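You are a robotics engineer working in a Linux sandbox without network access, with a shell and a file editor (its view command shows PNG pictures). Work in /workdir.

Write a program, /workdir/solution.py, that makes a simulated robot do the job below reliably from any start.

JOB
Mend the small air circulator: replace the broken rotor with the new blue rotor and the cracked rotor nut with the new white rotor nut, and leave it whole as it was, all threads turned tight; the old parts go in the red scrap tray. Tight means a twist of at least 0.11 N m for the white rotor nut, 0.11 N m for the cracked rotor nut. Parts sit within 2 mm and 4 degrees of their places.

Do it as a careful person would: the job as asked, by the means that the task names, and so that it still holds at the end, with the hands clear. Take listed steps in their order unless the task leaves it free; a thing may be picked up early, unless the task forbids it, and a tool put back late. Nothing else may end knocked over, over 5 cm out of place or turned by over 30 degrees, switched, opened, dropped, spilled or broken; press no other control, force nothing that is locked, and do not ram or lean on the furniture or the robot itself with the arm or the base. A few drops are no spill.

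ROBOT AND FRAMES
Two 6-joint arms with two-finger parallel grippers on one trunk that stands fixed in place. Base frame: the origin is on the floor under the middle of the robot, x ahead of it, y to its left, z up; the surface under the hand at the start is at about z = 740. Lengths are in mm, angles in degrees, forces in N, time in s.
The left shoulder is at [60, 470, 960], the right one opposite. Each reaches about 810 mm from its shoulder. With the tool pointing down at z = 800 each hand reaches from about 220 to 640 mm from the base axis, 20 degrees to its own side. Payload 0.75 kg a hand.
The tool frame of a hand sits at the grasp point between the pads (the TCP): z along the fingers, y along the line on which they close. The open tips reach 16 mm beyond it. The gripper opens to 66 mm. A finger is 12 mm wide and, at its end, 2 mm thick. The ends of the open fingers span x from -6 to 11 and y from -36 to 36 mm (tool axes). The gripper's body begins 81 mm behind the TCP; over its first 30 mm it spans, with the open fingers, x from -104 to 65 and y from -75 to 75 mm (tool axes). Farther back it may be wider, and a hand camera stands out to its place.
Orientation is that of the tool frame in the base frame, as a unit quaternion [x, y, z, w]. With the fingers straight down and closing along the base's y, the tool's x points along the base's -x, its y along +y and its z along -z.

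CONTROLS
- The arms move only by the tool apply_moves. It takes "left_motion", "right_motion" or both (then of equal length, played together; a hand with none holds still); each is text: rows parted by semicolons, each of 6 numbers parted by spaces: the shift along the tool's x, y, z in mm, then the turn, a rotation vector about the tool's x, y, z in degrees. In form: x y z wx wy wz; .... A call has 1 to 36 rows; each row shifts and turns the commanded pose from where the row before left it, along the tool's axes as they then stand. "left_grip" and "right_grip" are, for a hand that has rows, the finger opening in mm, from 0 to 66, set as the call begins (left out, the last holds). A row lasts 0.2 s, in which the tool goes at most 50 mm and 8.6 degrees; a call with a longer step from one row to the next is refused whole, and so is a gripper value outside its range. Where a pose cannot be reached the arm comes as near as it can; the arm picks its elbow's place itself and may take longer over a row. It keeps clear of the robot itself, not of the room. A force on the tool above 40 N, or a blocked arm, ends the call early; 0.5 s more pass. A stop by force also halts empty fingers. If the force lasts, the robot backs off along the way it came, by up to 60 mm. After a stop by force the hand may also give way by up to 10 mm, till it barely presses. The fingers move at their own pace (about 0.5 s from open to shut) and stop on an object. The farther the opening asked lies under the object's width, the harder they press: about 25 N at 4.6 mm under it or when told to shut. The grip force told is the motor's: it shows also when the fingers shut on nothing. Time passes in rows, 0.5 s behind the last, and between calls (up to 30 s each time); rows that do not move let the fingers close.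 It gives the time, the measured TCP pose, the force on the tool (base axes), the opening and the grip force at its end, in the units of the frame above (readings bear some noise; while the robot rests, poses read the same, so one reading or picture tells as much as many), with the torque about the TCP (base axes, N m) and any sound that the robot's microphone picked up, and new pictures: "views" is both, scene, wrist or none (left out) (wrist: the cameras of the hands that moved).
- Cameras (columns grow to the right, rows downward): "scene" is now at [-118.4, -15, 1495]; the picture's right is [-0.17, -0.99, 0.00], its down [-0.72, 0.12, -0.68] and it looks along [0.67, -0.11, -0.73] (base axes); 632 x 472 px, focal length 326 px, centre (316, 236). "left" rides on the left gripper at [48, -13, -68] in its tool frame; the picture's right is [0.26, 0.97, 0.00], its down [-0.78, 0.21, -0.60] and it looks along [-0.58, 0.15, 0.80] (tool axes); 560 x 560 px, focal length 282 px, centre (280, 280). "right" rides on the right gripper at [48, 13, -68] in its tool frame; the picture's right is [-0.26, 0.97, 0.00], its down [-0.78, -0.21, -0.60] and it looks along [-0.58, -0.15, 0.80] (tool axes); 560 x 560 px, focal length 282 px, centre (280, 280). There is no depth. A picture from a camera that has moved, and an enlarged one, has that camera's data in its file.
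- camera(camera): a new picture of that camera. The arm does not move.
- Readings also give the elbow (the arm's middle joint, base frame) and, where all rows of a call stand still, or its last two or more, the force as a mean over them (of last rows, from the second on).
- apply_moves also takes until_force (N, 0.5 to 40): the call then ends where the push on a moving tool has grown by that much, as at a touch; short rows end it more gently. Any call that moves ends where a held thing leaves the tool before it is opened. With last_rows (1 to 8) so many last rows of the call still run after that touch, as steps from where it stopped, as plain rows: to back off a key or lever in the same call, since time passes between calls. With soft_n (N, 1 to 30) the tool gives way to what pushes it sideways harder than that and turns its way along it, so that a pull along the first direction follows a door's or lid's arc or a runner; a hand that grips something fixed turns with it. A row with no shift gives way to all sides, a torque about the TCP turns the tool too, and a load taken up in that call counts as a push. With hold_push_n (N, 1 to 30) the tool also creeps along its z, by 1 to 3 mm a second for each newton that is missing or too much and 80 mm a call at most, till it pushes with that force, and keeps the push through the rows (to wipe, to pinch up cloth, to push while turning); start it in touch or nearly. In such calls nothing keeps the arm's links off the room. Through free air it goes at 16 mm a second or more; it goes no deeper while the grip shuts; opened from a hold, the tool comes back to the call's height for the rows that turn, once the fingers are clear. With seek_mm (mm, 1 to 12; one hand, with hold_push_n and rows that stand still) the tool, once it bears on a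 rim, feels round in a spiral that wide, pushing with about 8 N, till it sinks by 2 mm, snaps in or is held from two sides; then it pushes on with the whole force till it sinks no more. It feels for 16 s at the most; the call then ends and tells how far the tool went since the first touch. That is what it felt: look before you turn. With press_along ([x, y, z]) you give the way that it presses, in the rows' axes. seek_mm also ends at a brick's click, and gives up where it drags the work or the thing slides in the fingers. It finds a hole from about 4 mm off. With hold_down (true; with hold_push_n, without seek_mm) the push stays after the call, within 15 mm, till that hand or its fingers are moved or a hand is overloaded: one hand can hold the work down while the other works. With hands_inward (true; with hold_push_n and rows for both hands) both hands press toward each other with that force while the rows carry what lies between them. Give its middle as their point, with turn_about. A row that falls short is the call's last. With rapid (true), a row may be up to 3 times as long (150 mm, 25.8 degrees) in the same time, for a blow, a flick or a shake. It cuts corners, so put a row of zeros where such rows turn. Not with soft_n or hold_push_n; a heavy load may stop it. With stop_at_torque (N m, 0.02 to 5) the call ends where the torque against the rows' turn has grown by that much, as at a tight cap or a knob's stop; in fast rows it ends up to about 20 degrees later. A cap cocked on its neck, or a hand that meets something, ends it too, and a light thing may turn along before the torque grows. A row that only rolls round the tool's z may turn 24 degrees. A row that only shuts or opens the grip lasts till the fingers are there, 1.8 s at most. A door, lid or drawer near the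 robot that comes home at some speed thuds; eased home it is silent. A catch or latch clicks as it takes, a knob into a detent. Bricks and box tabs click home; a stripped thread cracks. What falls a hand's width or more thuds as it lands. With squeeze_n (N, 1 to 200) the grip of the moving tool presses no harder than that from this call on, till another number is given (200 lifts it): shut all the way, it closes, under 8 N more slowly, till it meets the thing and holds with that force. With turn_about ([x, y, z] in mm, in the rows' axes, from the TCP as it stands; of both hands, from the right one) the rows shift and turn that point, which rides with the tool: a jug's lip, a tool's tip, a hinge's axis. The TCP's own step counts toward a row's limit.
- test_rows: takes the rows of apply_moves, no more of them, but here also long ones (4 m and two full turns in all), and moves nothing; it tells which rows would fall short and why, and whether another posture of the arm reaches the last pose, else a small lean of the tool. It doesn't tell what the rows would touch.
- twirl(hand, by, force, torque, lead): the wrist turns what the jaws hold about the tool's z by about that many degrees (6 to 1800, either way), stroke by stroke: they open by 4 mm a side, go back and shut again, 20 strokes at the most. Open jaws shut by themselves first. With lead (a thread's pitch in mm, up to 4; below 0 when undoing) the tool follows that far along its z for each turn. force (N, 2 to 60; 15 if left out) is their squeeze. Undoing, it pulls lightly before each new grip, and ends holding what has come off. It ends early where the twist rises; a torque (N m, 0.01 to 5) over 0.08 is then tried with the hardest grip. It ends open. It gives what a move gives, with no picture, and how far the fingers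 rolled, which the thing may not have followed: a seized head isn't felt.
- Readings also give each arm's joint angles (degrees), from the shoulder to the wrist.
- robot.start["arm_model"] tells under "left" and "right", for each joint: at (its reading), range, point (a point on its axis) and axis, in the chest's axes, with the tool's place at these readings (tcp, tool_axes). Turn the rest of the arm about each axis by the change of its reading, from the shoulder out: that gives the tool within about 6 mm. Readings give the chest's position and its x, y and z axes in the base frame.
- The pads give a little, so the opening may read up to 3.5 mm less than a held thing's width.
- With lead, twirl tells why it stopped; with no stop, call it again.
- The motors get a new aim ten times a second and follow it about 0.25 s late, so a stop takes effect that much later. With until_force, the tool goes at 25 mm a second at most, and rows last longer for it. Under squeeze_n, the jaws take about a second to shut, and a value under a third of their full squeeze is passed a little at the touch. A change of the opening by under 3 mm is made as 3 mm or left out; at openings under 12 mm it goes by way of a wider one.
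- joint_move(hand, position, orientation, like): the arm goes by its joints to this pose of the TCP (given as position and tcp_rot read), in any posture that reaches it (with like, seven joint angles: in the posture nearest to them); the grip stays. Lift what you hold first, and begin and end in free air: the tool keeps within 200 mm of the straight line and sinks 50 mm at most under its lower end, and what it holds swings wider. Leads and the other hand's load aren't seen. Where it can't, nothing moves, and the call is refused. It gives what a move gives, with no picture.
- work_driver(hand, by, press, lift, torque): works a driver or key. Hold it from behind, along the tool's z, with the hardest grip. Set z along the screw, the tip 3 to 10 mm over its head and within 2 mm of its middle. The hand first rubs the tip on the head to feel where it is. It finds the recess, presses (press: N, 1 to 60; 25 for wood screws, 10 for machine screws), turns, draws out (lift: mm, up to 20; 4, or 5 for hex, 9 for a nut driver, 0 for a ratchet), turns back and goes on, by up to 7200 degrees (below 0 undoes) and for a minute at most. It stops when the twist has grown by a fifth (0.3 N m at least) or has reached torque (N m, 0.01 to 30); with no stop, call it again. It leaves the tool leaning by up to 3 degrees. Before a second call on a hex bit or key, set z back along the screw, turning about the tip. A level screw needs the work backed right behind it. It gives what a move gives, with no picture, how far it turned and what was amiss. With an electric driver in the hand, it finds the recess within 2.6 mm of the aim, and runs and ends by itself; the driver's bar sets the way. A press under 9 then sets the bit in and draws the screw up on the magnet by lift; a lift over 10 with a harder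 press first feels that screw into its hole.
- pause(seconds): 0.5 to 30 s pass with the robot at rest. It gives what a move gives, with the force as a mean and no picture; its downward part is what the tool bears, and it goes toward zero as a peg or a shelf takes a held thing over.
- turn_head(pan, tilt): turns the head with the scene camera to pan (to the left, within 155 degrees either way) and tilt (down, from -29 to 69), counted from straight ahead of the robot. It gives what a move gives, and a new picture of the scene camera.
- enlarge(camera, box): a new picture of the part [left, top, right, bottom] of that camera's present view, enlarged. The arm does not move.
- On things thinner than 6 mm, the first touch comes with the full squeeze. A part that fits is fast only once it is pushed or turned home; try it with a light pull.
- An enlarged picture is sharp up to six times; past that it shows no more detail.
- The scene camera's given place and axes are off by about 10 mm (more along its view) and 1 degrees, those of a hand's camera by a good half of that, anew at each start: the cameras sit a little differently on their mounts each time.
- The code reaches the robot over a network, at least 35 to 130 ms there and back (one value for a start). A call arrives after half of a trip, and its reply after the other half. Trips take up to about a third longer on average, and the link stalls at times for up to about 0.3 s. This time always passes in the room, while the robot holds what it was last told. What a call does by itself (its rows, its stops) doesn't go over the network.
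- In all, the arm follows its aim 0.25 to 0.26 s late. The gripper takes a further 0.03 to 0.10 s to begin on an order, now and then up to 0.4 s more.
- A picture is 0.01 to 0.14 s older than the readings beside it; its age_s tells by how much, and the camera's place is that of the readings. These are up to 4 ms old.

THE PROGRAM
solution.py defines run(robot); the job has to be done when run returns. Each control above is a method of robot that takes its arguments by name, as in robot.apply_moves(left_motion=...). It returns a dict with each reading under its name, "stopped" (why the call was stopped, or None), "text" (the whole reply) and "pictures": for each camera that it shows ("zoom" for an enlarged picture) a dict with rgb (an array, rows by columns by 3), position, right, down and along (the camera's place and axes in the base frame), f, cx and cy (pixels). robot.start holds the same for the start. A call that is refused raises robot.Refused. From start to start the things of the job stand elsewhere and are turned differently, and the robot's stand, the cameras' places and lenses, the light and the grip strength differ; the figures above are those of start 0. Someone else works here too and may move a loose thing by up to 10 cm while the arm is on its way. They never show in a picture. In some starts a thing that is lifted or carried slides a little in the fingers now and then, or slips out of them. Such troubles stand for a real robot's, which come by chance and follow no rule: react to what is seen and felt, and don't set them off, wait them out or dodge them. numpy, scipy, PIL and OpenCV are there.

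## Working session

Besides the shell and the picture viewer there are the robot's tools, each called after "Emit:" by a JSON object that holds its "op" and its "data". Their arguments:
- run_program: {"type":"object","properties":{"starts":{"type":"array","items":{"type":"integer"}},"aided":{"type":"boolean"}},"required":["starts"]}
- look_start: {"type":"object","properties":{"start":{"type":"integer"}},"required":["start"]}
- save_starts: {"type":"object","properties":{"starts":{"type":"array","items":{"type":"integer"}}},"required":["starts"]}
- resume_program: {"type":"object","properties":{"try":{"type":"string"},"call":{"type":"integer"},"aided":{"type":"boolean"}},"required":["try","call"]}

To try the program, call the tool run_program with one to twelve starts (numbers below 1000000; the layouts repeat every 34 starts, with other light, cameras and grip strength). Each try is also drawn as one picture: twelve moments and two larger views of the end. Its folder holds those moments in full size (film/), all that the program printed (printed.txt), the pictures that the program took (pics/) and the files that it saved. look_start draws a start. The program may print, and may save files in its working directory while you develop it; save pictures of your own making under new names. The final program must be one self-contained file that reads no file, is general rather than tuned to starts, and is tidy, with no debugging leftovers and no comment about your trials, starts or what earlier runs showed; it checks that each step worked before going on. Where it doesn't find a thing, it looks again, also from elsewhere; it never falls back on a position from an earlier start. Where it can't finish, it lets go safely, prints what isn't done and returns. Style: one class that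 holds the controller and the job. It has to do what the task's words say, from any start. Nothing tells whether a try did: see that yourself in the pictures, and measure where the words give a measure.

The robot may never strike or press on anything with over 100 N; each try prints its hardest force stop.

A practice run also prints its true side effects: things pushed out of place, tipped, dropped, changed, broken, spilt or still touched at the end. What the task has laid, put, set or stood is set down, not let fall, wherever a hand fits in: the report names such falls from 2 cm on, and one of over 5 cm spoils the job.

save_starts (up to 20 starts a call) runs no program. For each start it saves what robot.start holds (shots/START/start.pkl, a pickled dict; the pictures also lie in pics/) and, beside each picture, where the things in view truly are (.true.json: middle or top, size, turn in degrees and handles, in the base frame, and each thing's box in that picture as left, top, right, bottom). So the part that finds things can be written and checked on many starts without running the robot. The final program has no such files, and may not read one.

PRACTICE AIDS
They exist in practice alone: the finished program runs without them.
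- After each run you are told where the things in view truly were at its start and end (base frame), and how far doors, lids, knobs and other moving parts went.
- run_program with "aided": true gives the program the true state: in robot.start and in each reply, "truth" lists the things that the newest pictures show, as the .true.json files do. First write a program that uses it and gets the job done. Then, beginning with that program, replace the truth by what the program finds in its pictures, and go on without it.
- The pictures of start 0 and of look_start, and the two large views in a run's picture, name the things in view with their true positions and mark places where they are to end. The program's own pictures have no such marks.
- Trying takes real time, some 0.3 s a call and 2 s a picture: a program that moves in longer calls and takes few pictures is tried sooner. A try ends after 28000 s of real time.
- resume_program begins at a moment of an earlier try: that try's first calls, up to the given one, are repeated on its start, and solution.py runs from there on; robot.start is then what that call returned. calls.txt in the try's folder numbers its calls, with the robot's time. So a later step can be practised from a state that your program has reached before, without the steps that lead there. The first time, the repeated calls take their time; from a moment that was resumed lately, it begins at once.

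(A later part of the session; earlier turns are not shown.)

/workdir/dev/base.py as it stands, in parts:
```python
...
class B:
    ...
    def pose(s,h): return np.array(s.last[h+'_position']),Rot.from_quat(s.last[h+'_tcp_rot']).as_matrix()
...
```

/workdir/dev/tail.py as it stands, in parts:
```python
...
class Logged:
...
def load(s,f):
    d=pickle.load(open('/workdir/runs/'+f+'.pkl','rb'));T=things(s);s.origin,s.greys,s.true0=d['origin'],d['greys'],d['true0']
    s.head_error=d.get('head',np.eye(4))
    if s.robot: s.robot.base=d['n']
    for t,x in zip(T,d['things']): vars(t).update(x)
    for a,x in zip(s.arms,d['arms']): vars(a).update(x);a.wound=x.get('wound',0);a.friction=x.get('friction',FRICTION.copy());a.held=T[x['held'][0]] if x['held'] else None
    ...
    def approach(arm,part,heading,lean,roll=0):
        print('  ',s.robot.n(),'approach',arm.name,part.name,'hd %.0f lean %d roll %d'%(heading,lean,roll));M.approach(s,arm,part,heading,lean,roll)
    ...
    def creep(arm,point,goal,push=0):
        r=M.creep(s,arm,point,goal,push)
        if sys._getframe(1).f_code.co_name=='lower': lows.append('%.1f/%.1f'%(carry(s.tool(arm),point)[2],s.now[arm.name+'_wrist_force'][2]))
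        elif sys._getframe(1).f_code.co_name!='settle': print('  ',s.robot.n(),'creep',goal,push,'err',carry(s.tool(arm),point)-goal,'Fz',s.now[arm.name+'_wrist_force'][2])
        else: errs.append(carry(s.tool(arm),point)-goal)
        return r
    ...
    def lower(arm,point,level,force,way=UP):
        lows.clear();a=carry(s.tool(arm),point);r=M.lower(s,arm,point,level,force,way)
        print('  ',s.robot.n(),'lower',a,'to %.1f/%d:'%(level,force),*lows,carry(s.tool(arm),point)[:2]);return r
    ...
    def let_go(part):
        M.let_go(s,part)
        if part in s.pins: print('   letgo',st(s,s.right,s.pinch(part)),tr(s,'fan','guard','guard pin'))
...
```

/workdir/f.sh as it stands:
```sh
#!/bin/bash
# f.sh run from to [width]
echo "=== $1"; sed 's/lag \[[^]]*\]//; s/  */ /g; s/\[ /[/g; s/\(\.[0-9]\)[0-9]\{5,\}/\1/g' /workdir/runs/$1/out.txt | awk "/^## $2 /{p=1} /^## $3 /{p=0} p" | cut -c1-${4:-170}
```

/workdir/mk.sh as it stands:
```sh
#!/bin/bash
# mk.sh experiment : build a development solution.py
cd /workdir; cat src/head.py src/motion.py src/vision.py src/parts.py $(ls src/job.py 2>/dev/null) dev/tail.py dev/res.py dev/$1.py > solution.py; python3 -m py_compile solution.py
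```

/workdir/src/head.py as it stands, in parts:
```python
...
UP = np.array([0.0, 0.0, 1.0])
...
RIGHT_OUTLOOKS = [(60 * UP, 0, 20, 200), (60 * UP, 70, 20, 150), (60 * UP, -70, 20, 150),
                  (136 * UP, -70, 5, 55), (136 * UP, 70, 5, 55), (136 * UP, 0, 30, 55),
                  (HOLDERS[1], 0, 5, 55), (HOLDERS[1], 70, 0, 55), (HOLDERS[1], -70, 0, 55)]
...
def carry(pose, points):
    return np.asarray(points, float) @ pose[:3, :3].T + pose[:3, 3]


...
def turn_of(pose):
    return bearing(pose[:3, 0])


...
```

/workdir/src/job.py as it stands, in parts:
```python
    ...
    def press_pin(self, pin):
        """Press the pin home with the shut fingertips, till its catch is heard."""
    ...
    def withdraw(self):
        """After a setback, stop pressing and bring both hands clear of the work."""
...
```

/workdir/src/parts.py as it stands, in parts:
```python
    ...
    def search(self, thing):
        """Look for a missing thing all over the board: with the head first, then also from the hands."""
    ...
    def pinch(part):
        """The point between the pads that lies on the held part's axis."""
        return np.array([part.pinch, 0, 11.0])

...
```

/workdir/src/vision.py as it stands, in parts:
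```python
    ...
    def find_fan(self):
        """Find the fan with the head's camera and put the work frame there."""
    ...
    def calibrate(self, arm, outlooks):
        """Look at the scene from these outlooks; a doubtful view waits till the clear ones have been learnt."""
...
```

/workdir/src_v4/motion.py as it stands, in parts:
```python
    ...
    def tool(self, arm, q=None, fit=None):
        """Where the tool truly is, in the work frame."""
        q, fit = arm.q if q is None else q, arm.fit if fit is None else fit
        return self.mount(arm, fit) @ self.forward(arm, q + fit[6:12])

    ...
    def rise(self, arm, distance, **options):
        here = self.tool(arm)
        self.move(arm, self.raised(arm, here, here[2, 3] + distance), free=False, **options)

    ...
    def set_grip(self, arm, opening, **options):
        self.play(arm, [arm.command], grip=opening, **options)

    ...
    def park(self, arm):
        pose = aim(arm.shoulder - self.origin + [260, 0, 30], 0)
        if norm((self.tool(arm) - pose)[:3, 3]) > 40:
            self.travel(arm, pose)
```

```bash
cd /workdir && for s in 30 31; do ./f.sh 060_start$s 1 99 165 | grep -vE "loc fan|== dump|settle|letgo|loc guard" | sed 's/creep \[[^]]*\]/cr/'; done
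```

```text
=== 060_start30
## 1 loosening the first guard pin
 41 approach right guard pin hd 0 lean 0 roll 0
 58 lower [-0.4 -93.2 115.7] to 106.7/8: 112.9/-0.4 111.5/0.7 111.5/1.1 109.7/3.6 109.7/7.2 109.7/5.2 109.7/8.3 [-0.4 -93.2]
 SOUND 59 pop
 shut 59 pt [-0.7 -91.9 109.6] F [-5.7 -1.2 7.6] Mz 0.04 gap 14.8
 59 lower [-0.7 -91.9 109.6] to 111.7/3: [-0.7 -91.9]
 TRUE fan [0, 0, 0] y0 t0 | guard [0, 1, 94] y0 t0 | guard pin [0, -92, 94] y2 t0
## 2 loosening the second guard pin
 64 approach right guard pin hd 27 lean 20 roll 0
 81 lower [-0.3 91.8 115. ] to 106.3/8: 114.0/1.1 114.0/2.7 113.9/7.2 113.8/10.0 [-0.7 91.8]
 shut 82 pt [-0.6 91.7 113.9] F [3.6 2.5 11. ] Mz 0.01 gap 15.5
 83 cr 0 err [-1.8 -0. -4.8] Fz -4.2
 84 cr -2 err [-1.9 0.1 -4.9] Fz -4.9
 85 cr -4 err [-1.8 0.1 -4.9] Fz -4.2
 86 cr -6 err [0.7 -0.7 -3.9] Fz -6.6
 87 cr -8 err [2.2 -1.1 -3.6] Fz -7.4
 87 lower [1.6 90.7 115.2] to 115.8/3: [1.6 90.7]
 101 lower [3.3 93.5 130.1] to 106.3/12: 128.0/1.4 127.0/1.6 123.8/1.1 120.4/-0.3 120.9/1.4 115.3/1.7 114.9/1.3 112.8/2.3 112.7/3.3 112.1/5.7 111.8/8.6 111.8/11.4 11
 shut 102 pt [3.1 92.1 112.2] F [2.2 0.3 13.1] Mz -0.02 gap 15.5
 103 cr 0 err [-2.8 1.2 -4.5] Fz -3.0
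 104 cr -2 err [-2.7 1.1 -4.1] Fz -3.6
 105 cr -4 err [-1.7 1.2 -4.6] Fz -4.1
 106 cr -6 err [0.5 -0. -2.8] Fz -4.5
 107 cr -8 err [2.6 -0.8 -1.6] Fz -6.5
 109 lower [6.3 90.5 115.1] to 113.8/3: 114.7/-1.1 114.0/-0.4 [5.2 91.3]
 116 lower [5.3 91.4 114.1] to 106.3/16: 113.8/0.0 113.6/3.7 113.4/5.2 113.2/11.1 113.0/12.7 112.9/14.4 [4.2 90.1]
 shut 117 pt [3. 92.1 112.9] F [1.8 0.9 15.8] Mz 0.06 gap 15.5
 118 cr 0 err [-2.8 2.7 -5.2] Fz -4.0
 119 cr -2 err [-3.8 2.5 -5. ] Fz -4.8
 120 cr -4 err [-3. 2.3 -4.8] Fz -5.2
 SOUND 121 pop
 121 cr -6 err [-0.4 2.8 3.1] Fz -3.0
 126 lower [3.9 93. 121. ] to 114.9/3: 120.6/0.7 121.0/2.0 118.8/2.1 116.7/1.6 113.8/6.4 [3. 92.8]
 TRUE fan [2, 1, 0] y0 t0 | guard [2, 1, 94] y0 t0 | guard pin [3, 93, 94] y-5 t0
## 3 lifting off the guard
 131 approach right guard hd -0 lean 10 roll 0
 shut 143 pt [0.3 0.5 132.6] F [2.2 1.6 0.8] Mz 0.00 gap 40.7
 144 cr 0 err [-0.9 -0.7 -5.2] Fz -0.2
 145 cr -2 err [-0.6 -0.6 -5.2] Fz -1.5
 146 cr -4 err [-0.1 -0.6 -2. ] Fz -1.8
 151 hold guard h132 s0.84 o1 d [-0.7 0.2 -0.5] [-0.3 -0.1 0.5] [-23. -420.6 17.2] y0.3 t0.9 T [-22, -420, 17] y0 t0
 TRUE fan [2, 1, 0] y0 t0 | guard [-19, -419, -9] y0 t0 | guard pin [-19, -328, -9] y-12 t0 [-20, -512, -9] y-12 t0
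## 10 fitting the guard
 161 approach right guard hd 0 lean 10 roll 0
 shut 168 pt [-18.8 -419.3 30.8] F [0.6 -0.6 0. ] Mz -0.06 gap 40.7
 173 hold guard h146 s0.87 o1 d [-0. -0.2 0.4] [-1.4 0.5 0.3] [2.7 4. 114. ] y-0.6 t0.2 T [3, 4, 113] y0 t0
 184 lower [2.5 1.5 103.7] to 99.7/3: 102.3/-0.1 101.7/0.3 99.8/-1.2 [0.7 0.3]
 191 lower [0.7 0.3 99.8] to 94.5/3: 102.9/0.5 100.5/0.3 100.3/0.3 100.0/0.7 99.1/2.5 96.4/2.9 94.7/2.6 [0.8 -0. ]
 197 lower [0.3 0.1 93.8] to 92.0/4: 93.7/3.9 93.9/2.7 93.9/-0.4 93.9/1.1 93.7/9.8 [0.1 0.3]
 TRUE fan [1, 1, 0] y0 t0 | guard [1, 0, 94] y0 t0 | guard pin [1, 93, 94] y-12 t0 [2, -91, 94] y-11 t0
## 11 fitting the second guard pin
 SOUND 220 snap
 221 lower [2. 93.6 123.1] to 113.8/8: 121.5/2.2 121.5/6.6 121.2/3.7 120.7/8.3 120.3/5.7 120.0/9.8 [1.7 93.6]
 TRUE fan [1, 1, 0] y0 t0 | guard [1, 1, 94] y0 t0 | guard pin [1, 93, 93] y-12 t0
## 12 fitting the first guard pin
 241 lower [1.1 -91. 123.8] to 113.4/8: 121.4/-1.6 119.9/0.2 119.9/1.1 119.7/2.0 119.5/5.0 119.4/6.5 [1.6 -91.1]
 SOUND 245 snap
 247 lower [1.6 -91.1 119.4] to 113.4/16: 119.5/3.7 119.5/5.5 119.2/9.7 118.4/11.9 118.3/15.7 118.3/18.4 [1.8 -91. ]
 TRUE fan [1, 1, 0] y0 t0 | guard [1, 1, 94] y0 t0 | guard pin [2, -91, 93] y-12 t0
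real time 592 cpu 7
=== 060_start31
## 1 loosening the first guard pin
 41 approach right guard pin hd 0 lean 0 roll 0
 56 lower [-1. -92.4 113. ] to 103.9/8: 110.1/0.8 109.1/1.6 109.0/3.7 108.9/5.5 108.8/7.9 108.7/9.6 [-1.2 -93.1]
 shut 57 pt [-1.4 -91.6 109. ] F [0.3 -0.4 8.3] Mz 0.05 gap 13.9
 SOUND 58 pop
 58 cr 0 err [-1.4 0.9 -2.9] Fz -2.2
 58 lower [-2.6 -92.2 110.8] to 110.7/3: [-2.6 -92.2]
 TRUE fan [0, 0, 0] y0 t0 | guard [0, 0, 94] y0 t0 | guard pin [0, 92, 93] y0 t0 [-1, -92, 94] y-6 t0
## 2 loosening the second guard pin
 63 approach right guard pin hd 11 lean 20 roll 0
 81 lower [0.7 92.8 117.7] to 108.8/8: 115.1/0.8 114.8/0.2 113.9/1.5 111.3/3.2 111.1/3.5 111.0/5.8 111.0/11.0 [-0.3 93.4]
 shut 82 pt [0.4 92.5 110.9] F [-3.3 -3.6 11.4] Mz 0.04 gap 15.5
 83 cr 0 err [0.5 -1.4 -4.7] Fz 0.2
 84 cr -2 err [0.5 -1.4 -4.4] Fz -3.1
 SOUND 85 pop
 85 cr -4 err [2.8 0.4 3.3] Fz -0.5
 87 lower [2.5 93.8 119.3] to 113.0/3: 117.6/0.7 117.3/5.7 [2.4 93.6]
 TRUE fan [0, 0, 0] y-1 t0 | guard [0, 0, 94] y-1 t0 | guard pin [1, 92, 94] y-12 t0 [-2, -92, 94] y-10 t0
## 3 lifting off the guard
 92 approach right guard hd -2 lean 5 roll 0
 shut 101 pt [-0.3 -0.3 133.9] F [0.7 0.3 -0.2] Mz 0.00 gap 40.3
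 102 cr 0 err [-0.4 -0.6 -4.7] Fz -2.2
 103 cr -2 err [-0.4 -1. -3.9] Fz -2.9
 104 cr -4 err [0.6 -0.3 1.1] Fz -1.5
 109 hold guard h94 s0.80 o0 d [-0.4 0.1 -0.3] [0.5 0.4 0. ] [-22. -418.5 20.3] y0.8 t0.5 T [-22, -419, 19] y1 t0
 TRUE fan [0, 0, 0] y-1 t0 | guard [-21, -419, -9] y0 t0 | guard pin [-21, -327, -10] y-11 t4 [-21, -511, -9] y-11 t2
## 10 fitting the guard
 119 approach right guard hd 0 lean 5 roll 0
 shut 126 pt [-21.7 -418.7 30.2] F [-3.3 1.4 0.6] Mz 0.00 gap 40.6
 131 hold guard h108 s0.85 o0 d [0.4 0. 0.1] [0. -0. 0.2] [-1.7 -1.4 110.9] y-1.0 t1.0 T [-2, -1, 109] y-1 t1
 139 lower [0.5 1. 105.8] to 99.7/3: 105.7/-0.3 104.7/-1.2 104.4/0.4 102.3/0.0 98.7/-1.3 [-0. -1.1]
 143 lower [-0. -1.1 98.7] to 94.5/3: 99.0/0.4 98.0/0.8 98.0/0.8 95.0/-2.5 [-1.1 -0.9]
 149 lower [-0.9 -0.4 93.7] to 92.0/4: 93.9/-0.9 93.9/0.0 93.8/3.2 93.8/3.1 93.7/8.1 [-0.3 -0.3]
 TRUE fan [0, 0, 0] y-1 t0 | guard [0, -1, 94] y-1 t0 | guard pin [1, 92, 94] y-12 t0 [-1, -92, 94] y-12 t0
## 11 fitting the second guard pin
 SOUND 173 snap
 176 lower [1.5 92.7 124.8] to 113.9/8: 124.9/-0.5 122.3/0.2 121.2/0.6 120.7/2.2 120.3/3.8 119.5/4.2 119.4/5.3 119.1/7.6 119.0/10.2 [1.1 93.2]
 TRUE fan [0, 0, 0] y-1 t0 | guard [0, -1, 94] y-1 t0 | guard pin [1, 92, 93] y-9 t0 [-1, -92, 94] y-12 t0
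## 12 fitting the first guard pin
 SOUND 198 snap
 199 lower [-0.7 -92.2 124.4] to 113.3/8: 122.1/0.8 122.0/2.0 120.1/1.0 118.7/3.2 118.9/4.8 118.6/8.3 117.7/9.3 117.6/13.5 [-0.4 -92.6]
 TRUE fan [0, 0, 0] y-1 t0 | guard [0, -1, 94] y-1 t0 | guard pin [1, 92, 93] y-9 t0 [-1, -92, 93] y-12 t0
real time 425 cpu 6
```

```bash
cd /workdir && cat > dev/p1.py <<'EOF'
def main(s):
    s.park(s.left);s.park(s.right);s.find_fan();s.calibrate(s.right,RIGHT_OUTLOOKS);print()
    arm,pin=s.right,s.pins[0];M=Mender
    for lean,x,hd in [(0,1.5,0),(5,1.5,0),(5,3.5,0),(10,1.5,0),(10,5.5,0),(15,5,0),(15,7.5,0),(20,5,0),(20,7.5,0),(20,10,0),(30,7.5,0),(30,10,0),(30,12,0),(20,7.5,25),(20,10,25),(30,10,25)]:
        pin.pinch=x;point=s.pinch(pin)
        try:
            s.approach(arm,pin,turn_of(s.fan.pose)+hd,lean)
            level=pin.pose[2,3]+13
            s.set_grip(arm,pin.width+5);s.lower(arm,point,level,8)
            s.sound,low='',carry(s.tool(arm),point)
            s.set_grip(arm,0);g=arm.gap;a=s.sound
            s.creep(arm,point,low+5*UP,0);b=s.sound
            if not b: s.creep(arm,point,low+5*UP,-2)
            c=s.sound;up=carry(s.tool(arm),point)[2]-low[2]
            s.let_go(pin);d=s.sound;s.rise(arm,20)
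            print('VAR',lean,x,hd,'low',low-pin.pose[:3,3]*[1,1,0],'gap',g,[a,b,c,d],'up %.1f'%up)
            pin.pinch=1.5
            if 'pop' in d: s.press_pin(pin)
        except Setback as e: print('VAR',lean,x,hd,e);s.withdraw()
EOF
./mk.sh p1
```

```text
(no output)
```

Emit:
{"op": "run_program", "data": {"starts": [3,12,14,21], "aided": true}}

```text
start 3: the program ran to its end; ended at 537 s after 457 calls; force stops 0; side effects: none; picture: runs/061_start3/film.png
truly, at the start (base frame, mm): blue rotor middle [470.0, -11.0, 763.0], turned -90.0 degrees; front guard middle [420.0, -185.0, 864.0], turned -90.0 degrees; white rotor nut middle [393.0, -373.0, 758.0], turned -152.0 degrees; guard pin middle [420.0, -93.0, 854.0], turned -90.0 degrees; guard pin middle [420.0, -277.0, 854.0], turned -90.0 degrees; broken rotor middle [413.0, -188.0, 835.0], turned -90.0 degrees; cracked rotor nut middle [420.0, -185.0, 858.0], turned -90.0 degrees; red scrap tray top [400.0, 169.0, 753.0], turned -90.0 degrees; red scrap tray middle [400.0, 169.0, 760.0], turned -90.0 degrees; fan parts board middle [400.0, -120.0, 750.0], turned -90.0 degrees; small fan body middle [420.0, -185.0, 804.0], turned -90.0 degrees
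truly, at the end (base frame, mm): blue rotor middle [470.0, -11.0, 763.0], turned -90.0 degrees; front guard middle [418.0, -188.0, 864.0], turned -94.0 degrees; white rotor nut middle [393.0, -373.0, 758.0], turned -152.0 degrees; guard pin middle [402.0, -304.0, 761.0], turned 15.0 degrees; broken rotor middle [410.0, -192.0, 835.0], turned -94.0 degrees; cracked rotor nut middle [418.0, -189.0, 858.0], turned -94.0 degrees; red scrap tray top [400.0, 169.0, 753.0], turned -90.0 degrees; small fan body middle [418.0, -189.0, 804.0], turned -94.0 degrees; fan parts board middle [400.0, -120.0, 750.0], turned -90.0 degrees; small air circulator leaflet middle [711.0, -205.0, 873.0], turned -84.0 degrees; red scrap tray middle [400.0, 169.0, 760.0], turned -90.0 degrees

start 12: the program ran to its end; ended at 574 s after 479 calls; force stops 0; side effects: none; picture: runs/061_start12/film.png
truly, at the start (base frame, mm): blue rotor middle [570.0, -61.0, 763.0], turned -90.0 degrees; front guard middle [520.0, -235.0, 864.0], turned -90.0 degrees; white rotor nut middle [499.0, -397.0, 758.0], turned -98.0 degrees; guard pin middle [520.0, -143.0, 854.0], turned -90.0 degrees; guard pin middle [520.0, -327.0, 854.0], turned -90.0 degrees; broken rotor middle [513.0, -238.0, 835.0], turned -90.0 degrees; cracked rotor nut middle [520.0, -235.0, 858.0], turned -90.0 degrees; red scrap tray top [500.0, 119.0, 753.0], turned -90.0 degrees; red scrap tray middle [500.0, 119.0, 760.0], turned -90.0 degrees; fan parts board middle [500.0, -170.0, 750.0], turned -90.0 degrees; small fan body middle [520.0, -235.0, 804.0], turned -90.0 degrees
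truly, at the end (base frame, mm): blue rotor middle [570.0, -61.0, 763.0], turned -90.0 degrees; front guard middle [515.0, -239.0, 864.0], turned -96.0 degrees; white rotor nut middle [499.0, -397.0, 758.0], turned -98.0 degrees; guard pin middle [524.0, -147.0, 854.0], turned -96.0 degrees; guard pin middle [505.0, -330.0, 854.0], turned -103.0 degrees; broken rotor middle [507.0, -241.0, 835.0], turned -96.0 degrees; cracked rotor nut middle [514.0, -239.0, 858.0], turned -96.0 degrees; red scrap tray top [500.0, 119.0, 753.0], turned -90.0 degrees; small fan body middle [514.0, -239.0, 804.0], turned -96.0 degrees; fan parts board middle [500.0, -170.0, 750.0], turned -90.0 degrees; small air circulator leaflet middle [797.0, -272.0, 873.0], turned -95.0 degrees

start 14: the program ran to its end; ended at 623 s after 504 calls; force stops 0; side effects: none; picture: runs/061_start14/film.png
truly, at the start (base frame, mm): blue rotor middle [470.0, -61.0, 763.0], turned -90.0 degrees; front guard middle [420.0, -235.0, 864.0], turned -90.0 degrees; white rotor nut middle [383.0, -407.0, 758.0], turned 135.0 degrees; guard pin middle [420.0, -143.0, 854.0], turned -90.0 degrees; guard pin middle [420.0, -327.0, 854.0], turned -90.0 degrees; broken rotor middle [413.0, -238.0, 835.0], turned -90.0 degrees; red scrap tray top [400.0, 119.0, 753.0], turned -90.0 degrees; fan parts board middle [400.0, -170.0, 750.0], turned -90.0 degrees; small fan body middle [420.0, -235.0, 804.0], turned -90.0 degrees; red scrap tray middle [400.0, 119.0, 760.0], turned -90.0 degrees
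truly, at the end (base frame, mm): blue rotor middle [470.0, -61.0, 763.0], turned -90.0 degrees; front guard middle [418.0, -238.0, 864.0], turned -91.0 degrees; white rotor nut middle [383.0, -407.0, 758.0], turned 135.0 degrees; guard pin middle [420.0, -147.0, 854.0], turned -91.0 degrees; guard pin middle [416.0, -331.0, 854.0], turned -78.0 degrees; broken rotor middle [411.0, -242.0, 835.0], turned -91.0 degrees; cracked rotor nut middle [418.0, -239.0, 858.0], turned -91.0 degrees; red scrap tray top [400.0, 119.0, 753.0], turned -90.0 degrees; small fan body middle [418.0, -239.0, 804.0], turned -91.0 degrees; fan parts board middle [400.0, -170.0, 750.0], turned -90.0 degrees; small air circulator leaflet middle [717.0, -255.0, 873.0], turned -96.0 degrees; red scrap tray middle [400.0, 119.0, 760.0], turned -90.0 degrees

start 21: the program ran to its end; ended at 557 s after 473 calls; force stops 0; side effects: none; picture: runs/061_start21/film.png
truly, at the start (base frame, mm): blue rotor middle [470.0, -11.0, 763.0], turned -90.0 degrees; front guard middle [420.0, -185.0, 864.0], turned -90.0 degrees; white rotor nut middle [363.0, -21.0, 758.0], turned 14.0 degrees; guard pin middle [420.0, -93.0, 854.0], turned -90.0 degrees; guard pin middle [420.0, -277.0, 854.0], turned -90.0 degrees; broken rotor middle [413.0, -188.0, 835.0], turned -90.0 degrees; cracked rotor nut middle [420.0, -185.0, 858.0], turned -90.0 degrees; red scrap tray top [400.0, 169.0, 753.0], turned -90.0 degrees; red scrap tray middle [400.0, 169.0, 760.0], turned -90.0 degrees; small fan body middle [420.0, -185.0, 804.0], turned -90.0 degrees; fan parts board middle [400.0, -120.0, 750.0], turned -90.0 degrees
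truly, at the end (base frame, mm): blue rotor middle [470.0, -11.0, 763.0], turned -90.0 degrees; front guard middle [410.0, -193.0, 864.0], turned -101.0 degrees; white rotor nut middle [363.0, -21.0, 758.0], turned 14.0 degrees; guard pin middle [427.0, -103.0, 854.0], turned -101.0 degrees; guard pin middle [393.0, -284.0, 854.0], turned -88.0 degrees; broken rotor middle [403.0, -195.0, 835.0], turned -101.0 degrees; cracked rotor nut middle [410.0, -193.0, 858.0], turned -101.0 degrees; red scrap tray top [400.0, 169.0, 753.0], turned -90.0 degrees; small fan body middle [410.0, -193.0, 804.0], turned -101.0 degrees; fan parts board middle [400.0, -120.0, 750.0], turned -90.0 degrees; small air circulator leaflet middle [696.0, -169.0, 873.0], turned -96.0 degrees; red scrap tray middle [400.0, 169.0, 760.0], turned -90.0 degrees
```

```bash
cd /workdir && for d in runs/061_*; do echo $d; grep -E "^VAR|STOP|Error" $d/out.txt | sed "s/  */ /g; s/'//g" | cut -c5-100; done
```

```text
runs/061_start12
0 1.5 0 low [ 0.6 0.2 108.8] gap 13.9 [pop, pop, pop, pop] up 2.0
5 1.5 0 low [ 1.1 0.2 109.3] gap 15.5 [, , , ] up -0.0
5 3.5 0 low [ -1.1 1.2 109.2] gap 15.5 [, , , ] up 0.1
10 1.5 0 low [ 0.6 -0.7 109.3] gap 15.5 [, , , ] up 0.1
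10 5.5 0 low [ -0.3 0.7 109.1] gap 15.5 [, , , ] up 0.7
15 5 0 low [ -1.8 -0.1 109.4] gap 15.5 [, , , ] up 0.4
15 7.5 0 low [ 0.4 -0.2 109. ] gap 15.5 [, , , ] up 0.5
20 5 0 low [ -0.3 -1.1 109.1] gap 15.5 [, , , ] up 0.3
20 7.5 0 low [ -2.2 0.2 108.7] gap 15.2 [, , , ] up 0.9
20 10 0 low [ -0.2 0.2 107.8] gap 14.0 [, pop, pop, pop] up 2.5
30 7.5 0 low [ -0.3 -0.3 108.7] gap 15.3 [, , , ] up 0.4
30 10 0 low [ -1.6 -0.1 107.2] gap 15.5 [, , , ] up 1.1
30 12 0 low [ -1.7 -0.6 106.6] gap 14.3 [, pop, pop, pop] up 3.6
20 7.5 25 low [ -0.8 -0.9 108.6] gap 15.5 [, , , ] up 0.3
20 10 25 low [ -0.2 -0.6 108.7] gap 15.5 [, , , ] up 0.2
30 10 25 low [ -0.8 0.1 107.5] gap 15.4 [, , , ] up 1.5
runs/061_start14
0 1.5 0 low [ -0.5 0.8 109.3] gap 15.0 [pop, pop, pop, pop] up 5.1
5 1.5 0 low [ 0.4 -0.9 109. ] gap 15.1 [pop, pop, pop, pop] up 6.0
5 3.5 0 low [ 0.9 0.6 109.3] gap 14.6 [, pop, pop, pop] up 3.1
10 1.5 0 low [ 1. 0.9 110.1] gap 15.5 [, , , ] up 2.0
10 5.5 0 low [ -0.3 1.1 109.4] gap 15.5 [, , , ] up 1.3
15 5 0 low [ 0.5 -1.3 109.3] gap 15.5 [, , , ] up 1.1
15 7.5 0 low [ 2.2 -0.9 108.7] gap 13.9 [pop, pop, pop, pop] up 1.7
20 5 0 low [ -0.4 0.1 109.9] gap 15.5 [, , , ] up 2.3
20 7.5 0 low [ -1.3 0.6 108.9] gap 15.5 [, , , ] up 1.7
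20 10 0 low [ -0.5 0. 108.3] gap 15.5 [, , , ] up 0.8
30 7.5 0 low [ 0.3 1.1 108.7] gap 15.5 [, , , ] up 2.8
30 10 0 low [ -1. 0.8 108.1] gap 15.5 [, , , ] up 2.5
30 12 0 low [ 0.2 1.9 107. ] gap 13.8 [pop, pop, pop, pop] up 3.3
20 7.5 25 low [ 2. 0.7 110.1] gap 15.5 [, , , ] up 0.6
20 10 25 low [ -0.3 -1.1 108.8] gap 15.5 [, , , ] up 1.4
30 10 25 low [ -0.7 -0.8 108. ] gap 15.5 [, , , ] up 1.4
runs/061_start21
0 1.5 0 low [ 1.6 -0.3 109.1] gap 14.6 [pop, pop, pop, pop] up 3.5
5 1.5 0 low [ -1.4 -0.7 109.1] gap 15.3 [, , , pop] up 0.2
5 3.5 0 low [ 2.7 0.6 109.4] gap 15.5 [, , , ] up 1.1
10 1.5 0 low [ 2.2 0.1 109.9] gap 15.6 [, , , ] up 0.4
10 5.5 0 low [ 1.4 -0. 109.2] gap 15.6 [, , , ] up 1.8
15 5 0 low [ 0.6 -0.1 109.4] gap 15.5 [, , , ] up 2.3
15 7.5 0 low [ -0.2 1.2 108.8] gap 15.5 [, , , ] up 2.1
20 5 0 low [ 0.1 -1.5 109.2] gap 15.6 [, , , ] up 1.2
20 7.5 0 low [ -2.9 0.4 108.8] gap 15.5 [, , , ] up 1.6
20 10 0 low [ -1.2 -0.1 107.8] gap 15.5 [, , , ] up 3.7
30 7.5 0 low [ -0.1 -0.1 108.2] gap 15.1 [, , pop, pop] up 4.4
30 10 0 low [ -0.8 -0.9 107.4] gap 15.5 [, , , ] up 1.9
30 12 0 low [ 1. -0.3 106.9] gap 14.3 [, , , ] up 3.0
20 7.5 25 low [ -1.6 -0.1 108.6] gap 15.5 [, , , ] up 2.8
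20 10 25 low [ -1.1 -0.5 108.6] gap 15.5 [, , , ] up 3.4
30 10 25 low [ -0.6 0.5 107.8] gap 15.5 [, , , ] up 3.2
runs/061_start3
0 1.5 0 low [ 1.1 -1.2 109. ] gap 14.1 [pop, pop, pop, pop] up 3.6
5 1.5 0 low [ -0.2 -0.4 109.3] gap 15.2 [, pop, pop, pop] up 4.1
5 3.5 0 low [ -0.7 0.5 109.2] gap 13.9 [pop, pop, pop, pop] up 6.2
10 1.5 0 low [ 1.6 1. 110. ] gap 15.4 [, , , ] up 1.4
10 5.5 0 low [ 2.5 0.7 109.7] gap 15.0 [, , , ] up 1.0
15 5 0 low [ -1. -1.3 109.1] gap 15.2 [, , pop, pop] up 6.1
15 7.5 0 low [ -0.1 0.1 109. ] gap 15.6 [, , , ] up 0.0
20 5 0 low [ -0.1 -0.6 109.9] gap 15.6 [, , , ] up 0.0
20 7.5 0 low [ 0.6 -0.4 109. ] gap 15.4 [, , , ] up 1.7
20 10 0 low [ -0.6 -0.3 108.2] gap 15.4 [, , , ] up 0.7
30 7.5 0 low [ -1.2 -0.2 108.7] gap 15.8 [, , pop, pop, snap] up 6.5
30 10 0 low [ -1.1 0.7 107.8] gap 13.5 [, , , ] up 5.9
30 12 0 low [ -1.8 0.4 107. ] gap 13.9 [, , , ] up 5.4
20 7.5 25 low [ -1.3 1.2 108.7] gap 13.7 [, , , thud] up 4.8
20 10 25 the fan isnt seen where it should be
30 10 25 the fan isnt seen where it should be
```

```bash
cd /workdir && python3 - <<'EOF'
import re,glob,pickle
for d in sorted(glob.glob('runs/05[3-9]_*')):
    try: L=open(d+'/out.txt').read().split('\n')
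    except: continue
    out=[];cur=None
    for i,l in enumerate(L):
        m=re.search(r'approach right guard pin hd (\S+) lean (\d+)',l)
        if m: cur=['L'+m.group(2)]
        if cur is None: continue
        if 'lower' in l and re.search(r'/(8|12|16):',l): cur.append('|')
        if l.strip().startswith('shut'): cur.append('g'+l.split()[-1])
        if 'SOUND' in l: cur.append(l.split(None,2)[2].upper())
        m=re.search(r'creep \[.*?\] (-?\d+) err \[.*?(-?[\d.]+) *\] Fz',l)
        if m: cur.append('%s:%.0f'%(m.group(1),float(m.group(2))+5))
        if 'hold guard pin' in l or 'While' in l:
            if '|' in cur: out.append(' '.join(cur))
            cur=None
    if out: print(d[5:],' ;; '.join(out)[:260])
print({str(r[2].get('heard')) for f in glob.glob('runs/05[79]_*/log.pkl')+glob.glob('runs/061_*/log.pkl') for r in pickle.load(open(f,'rb'))})
EOF
python3 - <<'EOF'
import json,numpy as np
R=[]
for i in range(34):
    th=[]
    for c in ('scene','left','right'): th+=json.load(open(f'/workdir/shots/{i}/pics/000_{c}.true.json'))['things']
    f=np.array([t for t in th if t['name']=='small fan body' and 'centre' in t][0]['centre'][:2])-[60,-470]
    R.append((int(np.hypot(*(f+[0,92]))),int(np.hypot(*f)),i))
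print(sorted(R))
EOF
```

```text
053_start2 L0 | POP g14.0 0:3 -2:4 ;; L0 | g14.4 POP 0:1 -2:4
053_start20 L0 | g13.8 POP 0:0 SNAP -2:1 -4:4 | g13.8 0:0 -2:1 -4:0 -6:3 -8:7 | g29.1 ;; L0 | g13.8 0:1 -2:1 -4:2 -6:2 -8:6 | g13.8 0:4 | g13.8 0:0 -2:-0 -4:-0 -6:1 -8:2 -10:4 ;; L0 | POP g14.3 0:0 -2:6 ;; L0 | g15.6 POP 0:1 -2:2 -4:12
053_start7 L0 | POP g14.9 0:0 -2:5 ;; L5 | g15.6 0:0 -2:0 -4:1 -6:1 -8:2 | g15.6 POP 0:1 -2:1 -4:1 -6:1 -8:1 -10:14
053_start9 L0 | POP g14.1 0:2 -2:4 ;; L0 | g14.4 0:-0 -2:-0 -4:0 -6:0 -8:0 | POP g14.1 0:1 -2:2 -4:4
055_start0 L0 | POP g14.5 0:1 -2:3 ;; L0 | g15.1 0:0 POP -2:4
055_start1 L0 | POP g15.0 0:2 -2:2 -4:4
055_start17 L0 | POP g14.2 0:1 -2:2 -4:4 ;; L0 | POP g14.5 0:0 -2:4
055_start20 L0 | POP g15.1 0:2 -2:2 -4:3 ;; L0 | POP g14.6 0:4
055_start30 L0 | POP g15.2 0:3 -2:6
055_start31 L0 | POP g13.9 0:2 -2:3 ;; L0 | g14.6 0:-0 POP -2:4
055_start33 L0 | POP g15.1 SNAP 0:-0 -2:0 -4:0 POP -6:8
055_start4 L0 | POP g15.0 0:2 -2:4 ;; L0 | POP g14.7 0:2 -2:2 -4:3
055_start5 L0 | POP g14.3 0:0 -2:4 ;; L0 | POP g13.8 0:0 -2:2 -4:4
055_start7 L0 | POP g14.9 0:-0 -2:3 ;; L0 | g14.9 0:1 -2:3 | SNAP g14.4 0:-1 POP -2:4
055_start8 L0 | g14.1 0:-0 POP -2:5 ;; L0 | POP g13.9 0:0 -2:1 -4:2 -6:8
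055_start9 L0 | POP g14.4 0:2 -2:3 -4:4 ;; L0 | POP g14.1 0:1 -2:1 -4:2 -6:3
057_start1 L0 | g15.0 0:4 | g14.5 0:5 | g14.0 0:3 ;; L0 | g14.8 0:1 -2:3 | g14.8 0:0 -2:4 | g14.5 0:1 -2:3 ;; L0 | SNAP g14.5 0:-0 -2:-0 -4:-0 -6:0 POP -8:8 ;; L0 | g14.5 0:5 | g14.5 0:2 -2:9 | g12.5 0:3 -2:6 ;; L0 | g13.8 0:0 -2:0 -4:0 -6:2 -8:3 | g14.0 0:3 -2:6 | g13.8
057_start11 L0 | POP g14.0 0:1 -2:6 ;; L0 | POP g14.2 0:0 SNAP -2:0 -4:0 -6:1 POP -8:10
057_start26 L0 | POP g14.1 0:3 ;; L0 | POP g14.4 0:2 -2:3 -4:3
057_start28 L0 | g15.0 0:-0 -2:1 -4:2 -6:2 POP -8:8 ;; L0 | g14.9 POP 0:3
057_start30 L0 | g15.5 0:0 -2:1 POP -4:12 ;; L0 | POP g14.4 0:1 -2:1 -4:4
057_start33 L0 | g15.1 0:-0 -2:-0 -4:-0 POP -6:12 ;; L0 | POP g15.1 0:2 -2:3 -4:7
057_start4 L0 | POP g15.0 0:3 -2:4 ;; L0 | POP g15.0 0:2 -2:5
057_start5 L0 | POP g14.0 0:2 -2:4 ;; L0 | POP g14.2 0:0 -2:4
057_start7 L0 | POP g14.9 0:2 -2:2 -4:4 ;; L0 | g14.9 0:0 -2:1 -4:-0 POP -6:7
057_start9 L0 | g14.1 0:0 -2:0 -4:1 -6:2 -8:2 | g14.1 POP 0:3 -2:4 ;; L0 | POP g13.7 0:0 -2:1 -4:2 -6:2 -8:9
059_start0 L0 | POP g14.5 0:2 -2:3
059_start11 L0 | g14.6 POP 0:3 -2:6
059_start14 L0 | POP g14.1 0:3 -2:4
059_start2 L0 | POP g15.2 0:3
059_start4 L0 | g15.0 POP 0:3 -2:6
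059_start9 L0 | POP g14.1 0:2 -2:4
{'thud', 'thud, thud', 'pop, pop', 'snap', 'None', 'pop'}
[(486, 429, 14), (521, 459, 3), (521, 459, 9), (521, 459, 21), (521, 459, 23), (524, 472, 0), (556, 499, 2), (556, 499, 24), (558, 491, 11), (564, 516, 4), (564, 516, 12), (591, 529, 5), (591, 529, 8), (591, 529, 10), (591, 529, 16), (591, 529, 18), (591, 529, 27), (591, 529, 32), (594, 541, 17), (594, 541, 22), (597, 527, 1), (597, 527, 6), (597, 527, 13), (597, 527, 15), (597, 527, 19), (597, 527, 25), (597, 527, 29), (627, 569, 31), (628, 562, 20), (628, 562, 28), (634, 584, 30), (667, 597, 7), (667, 597, 26), (667, 597, 33)]
```

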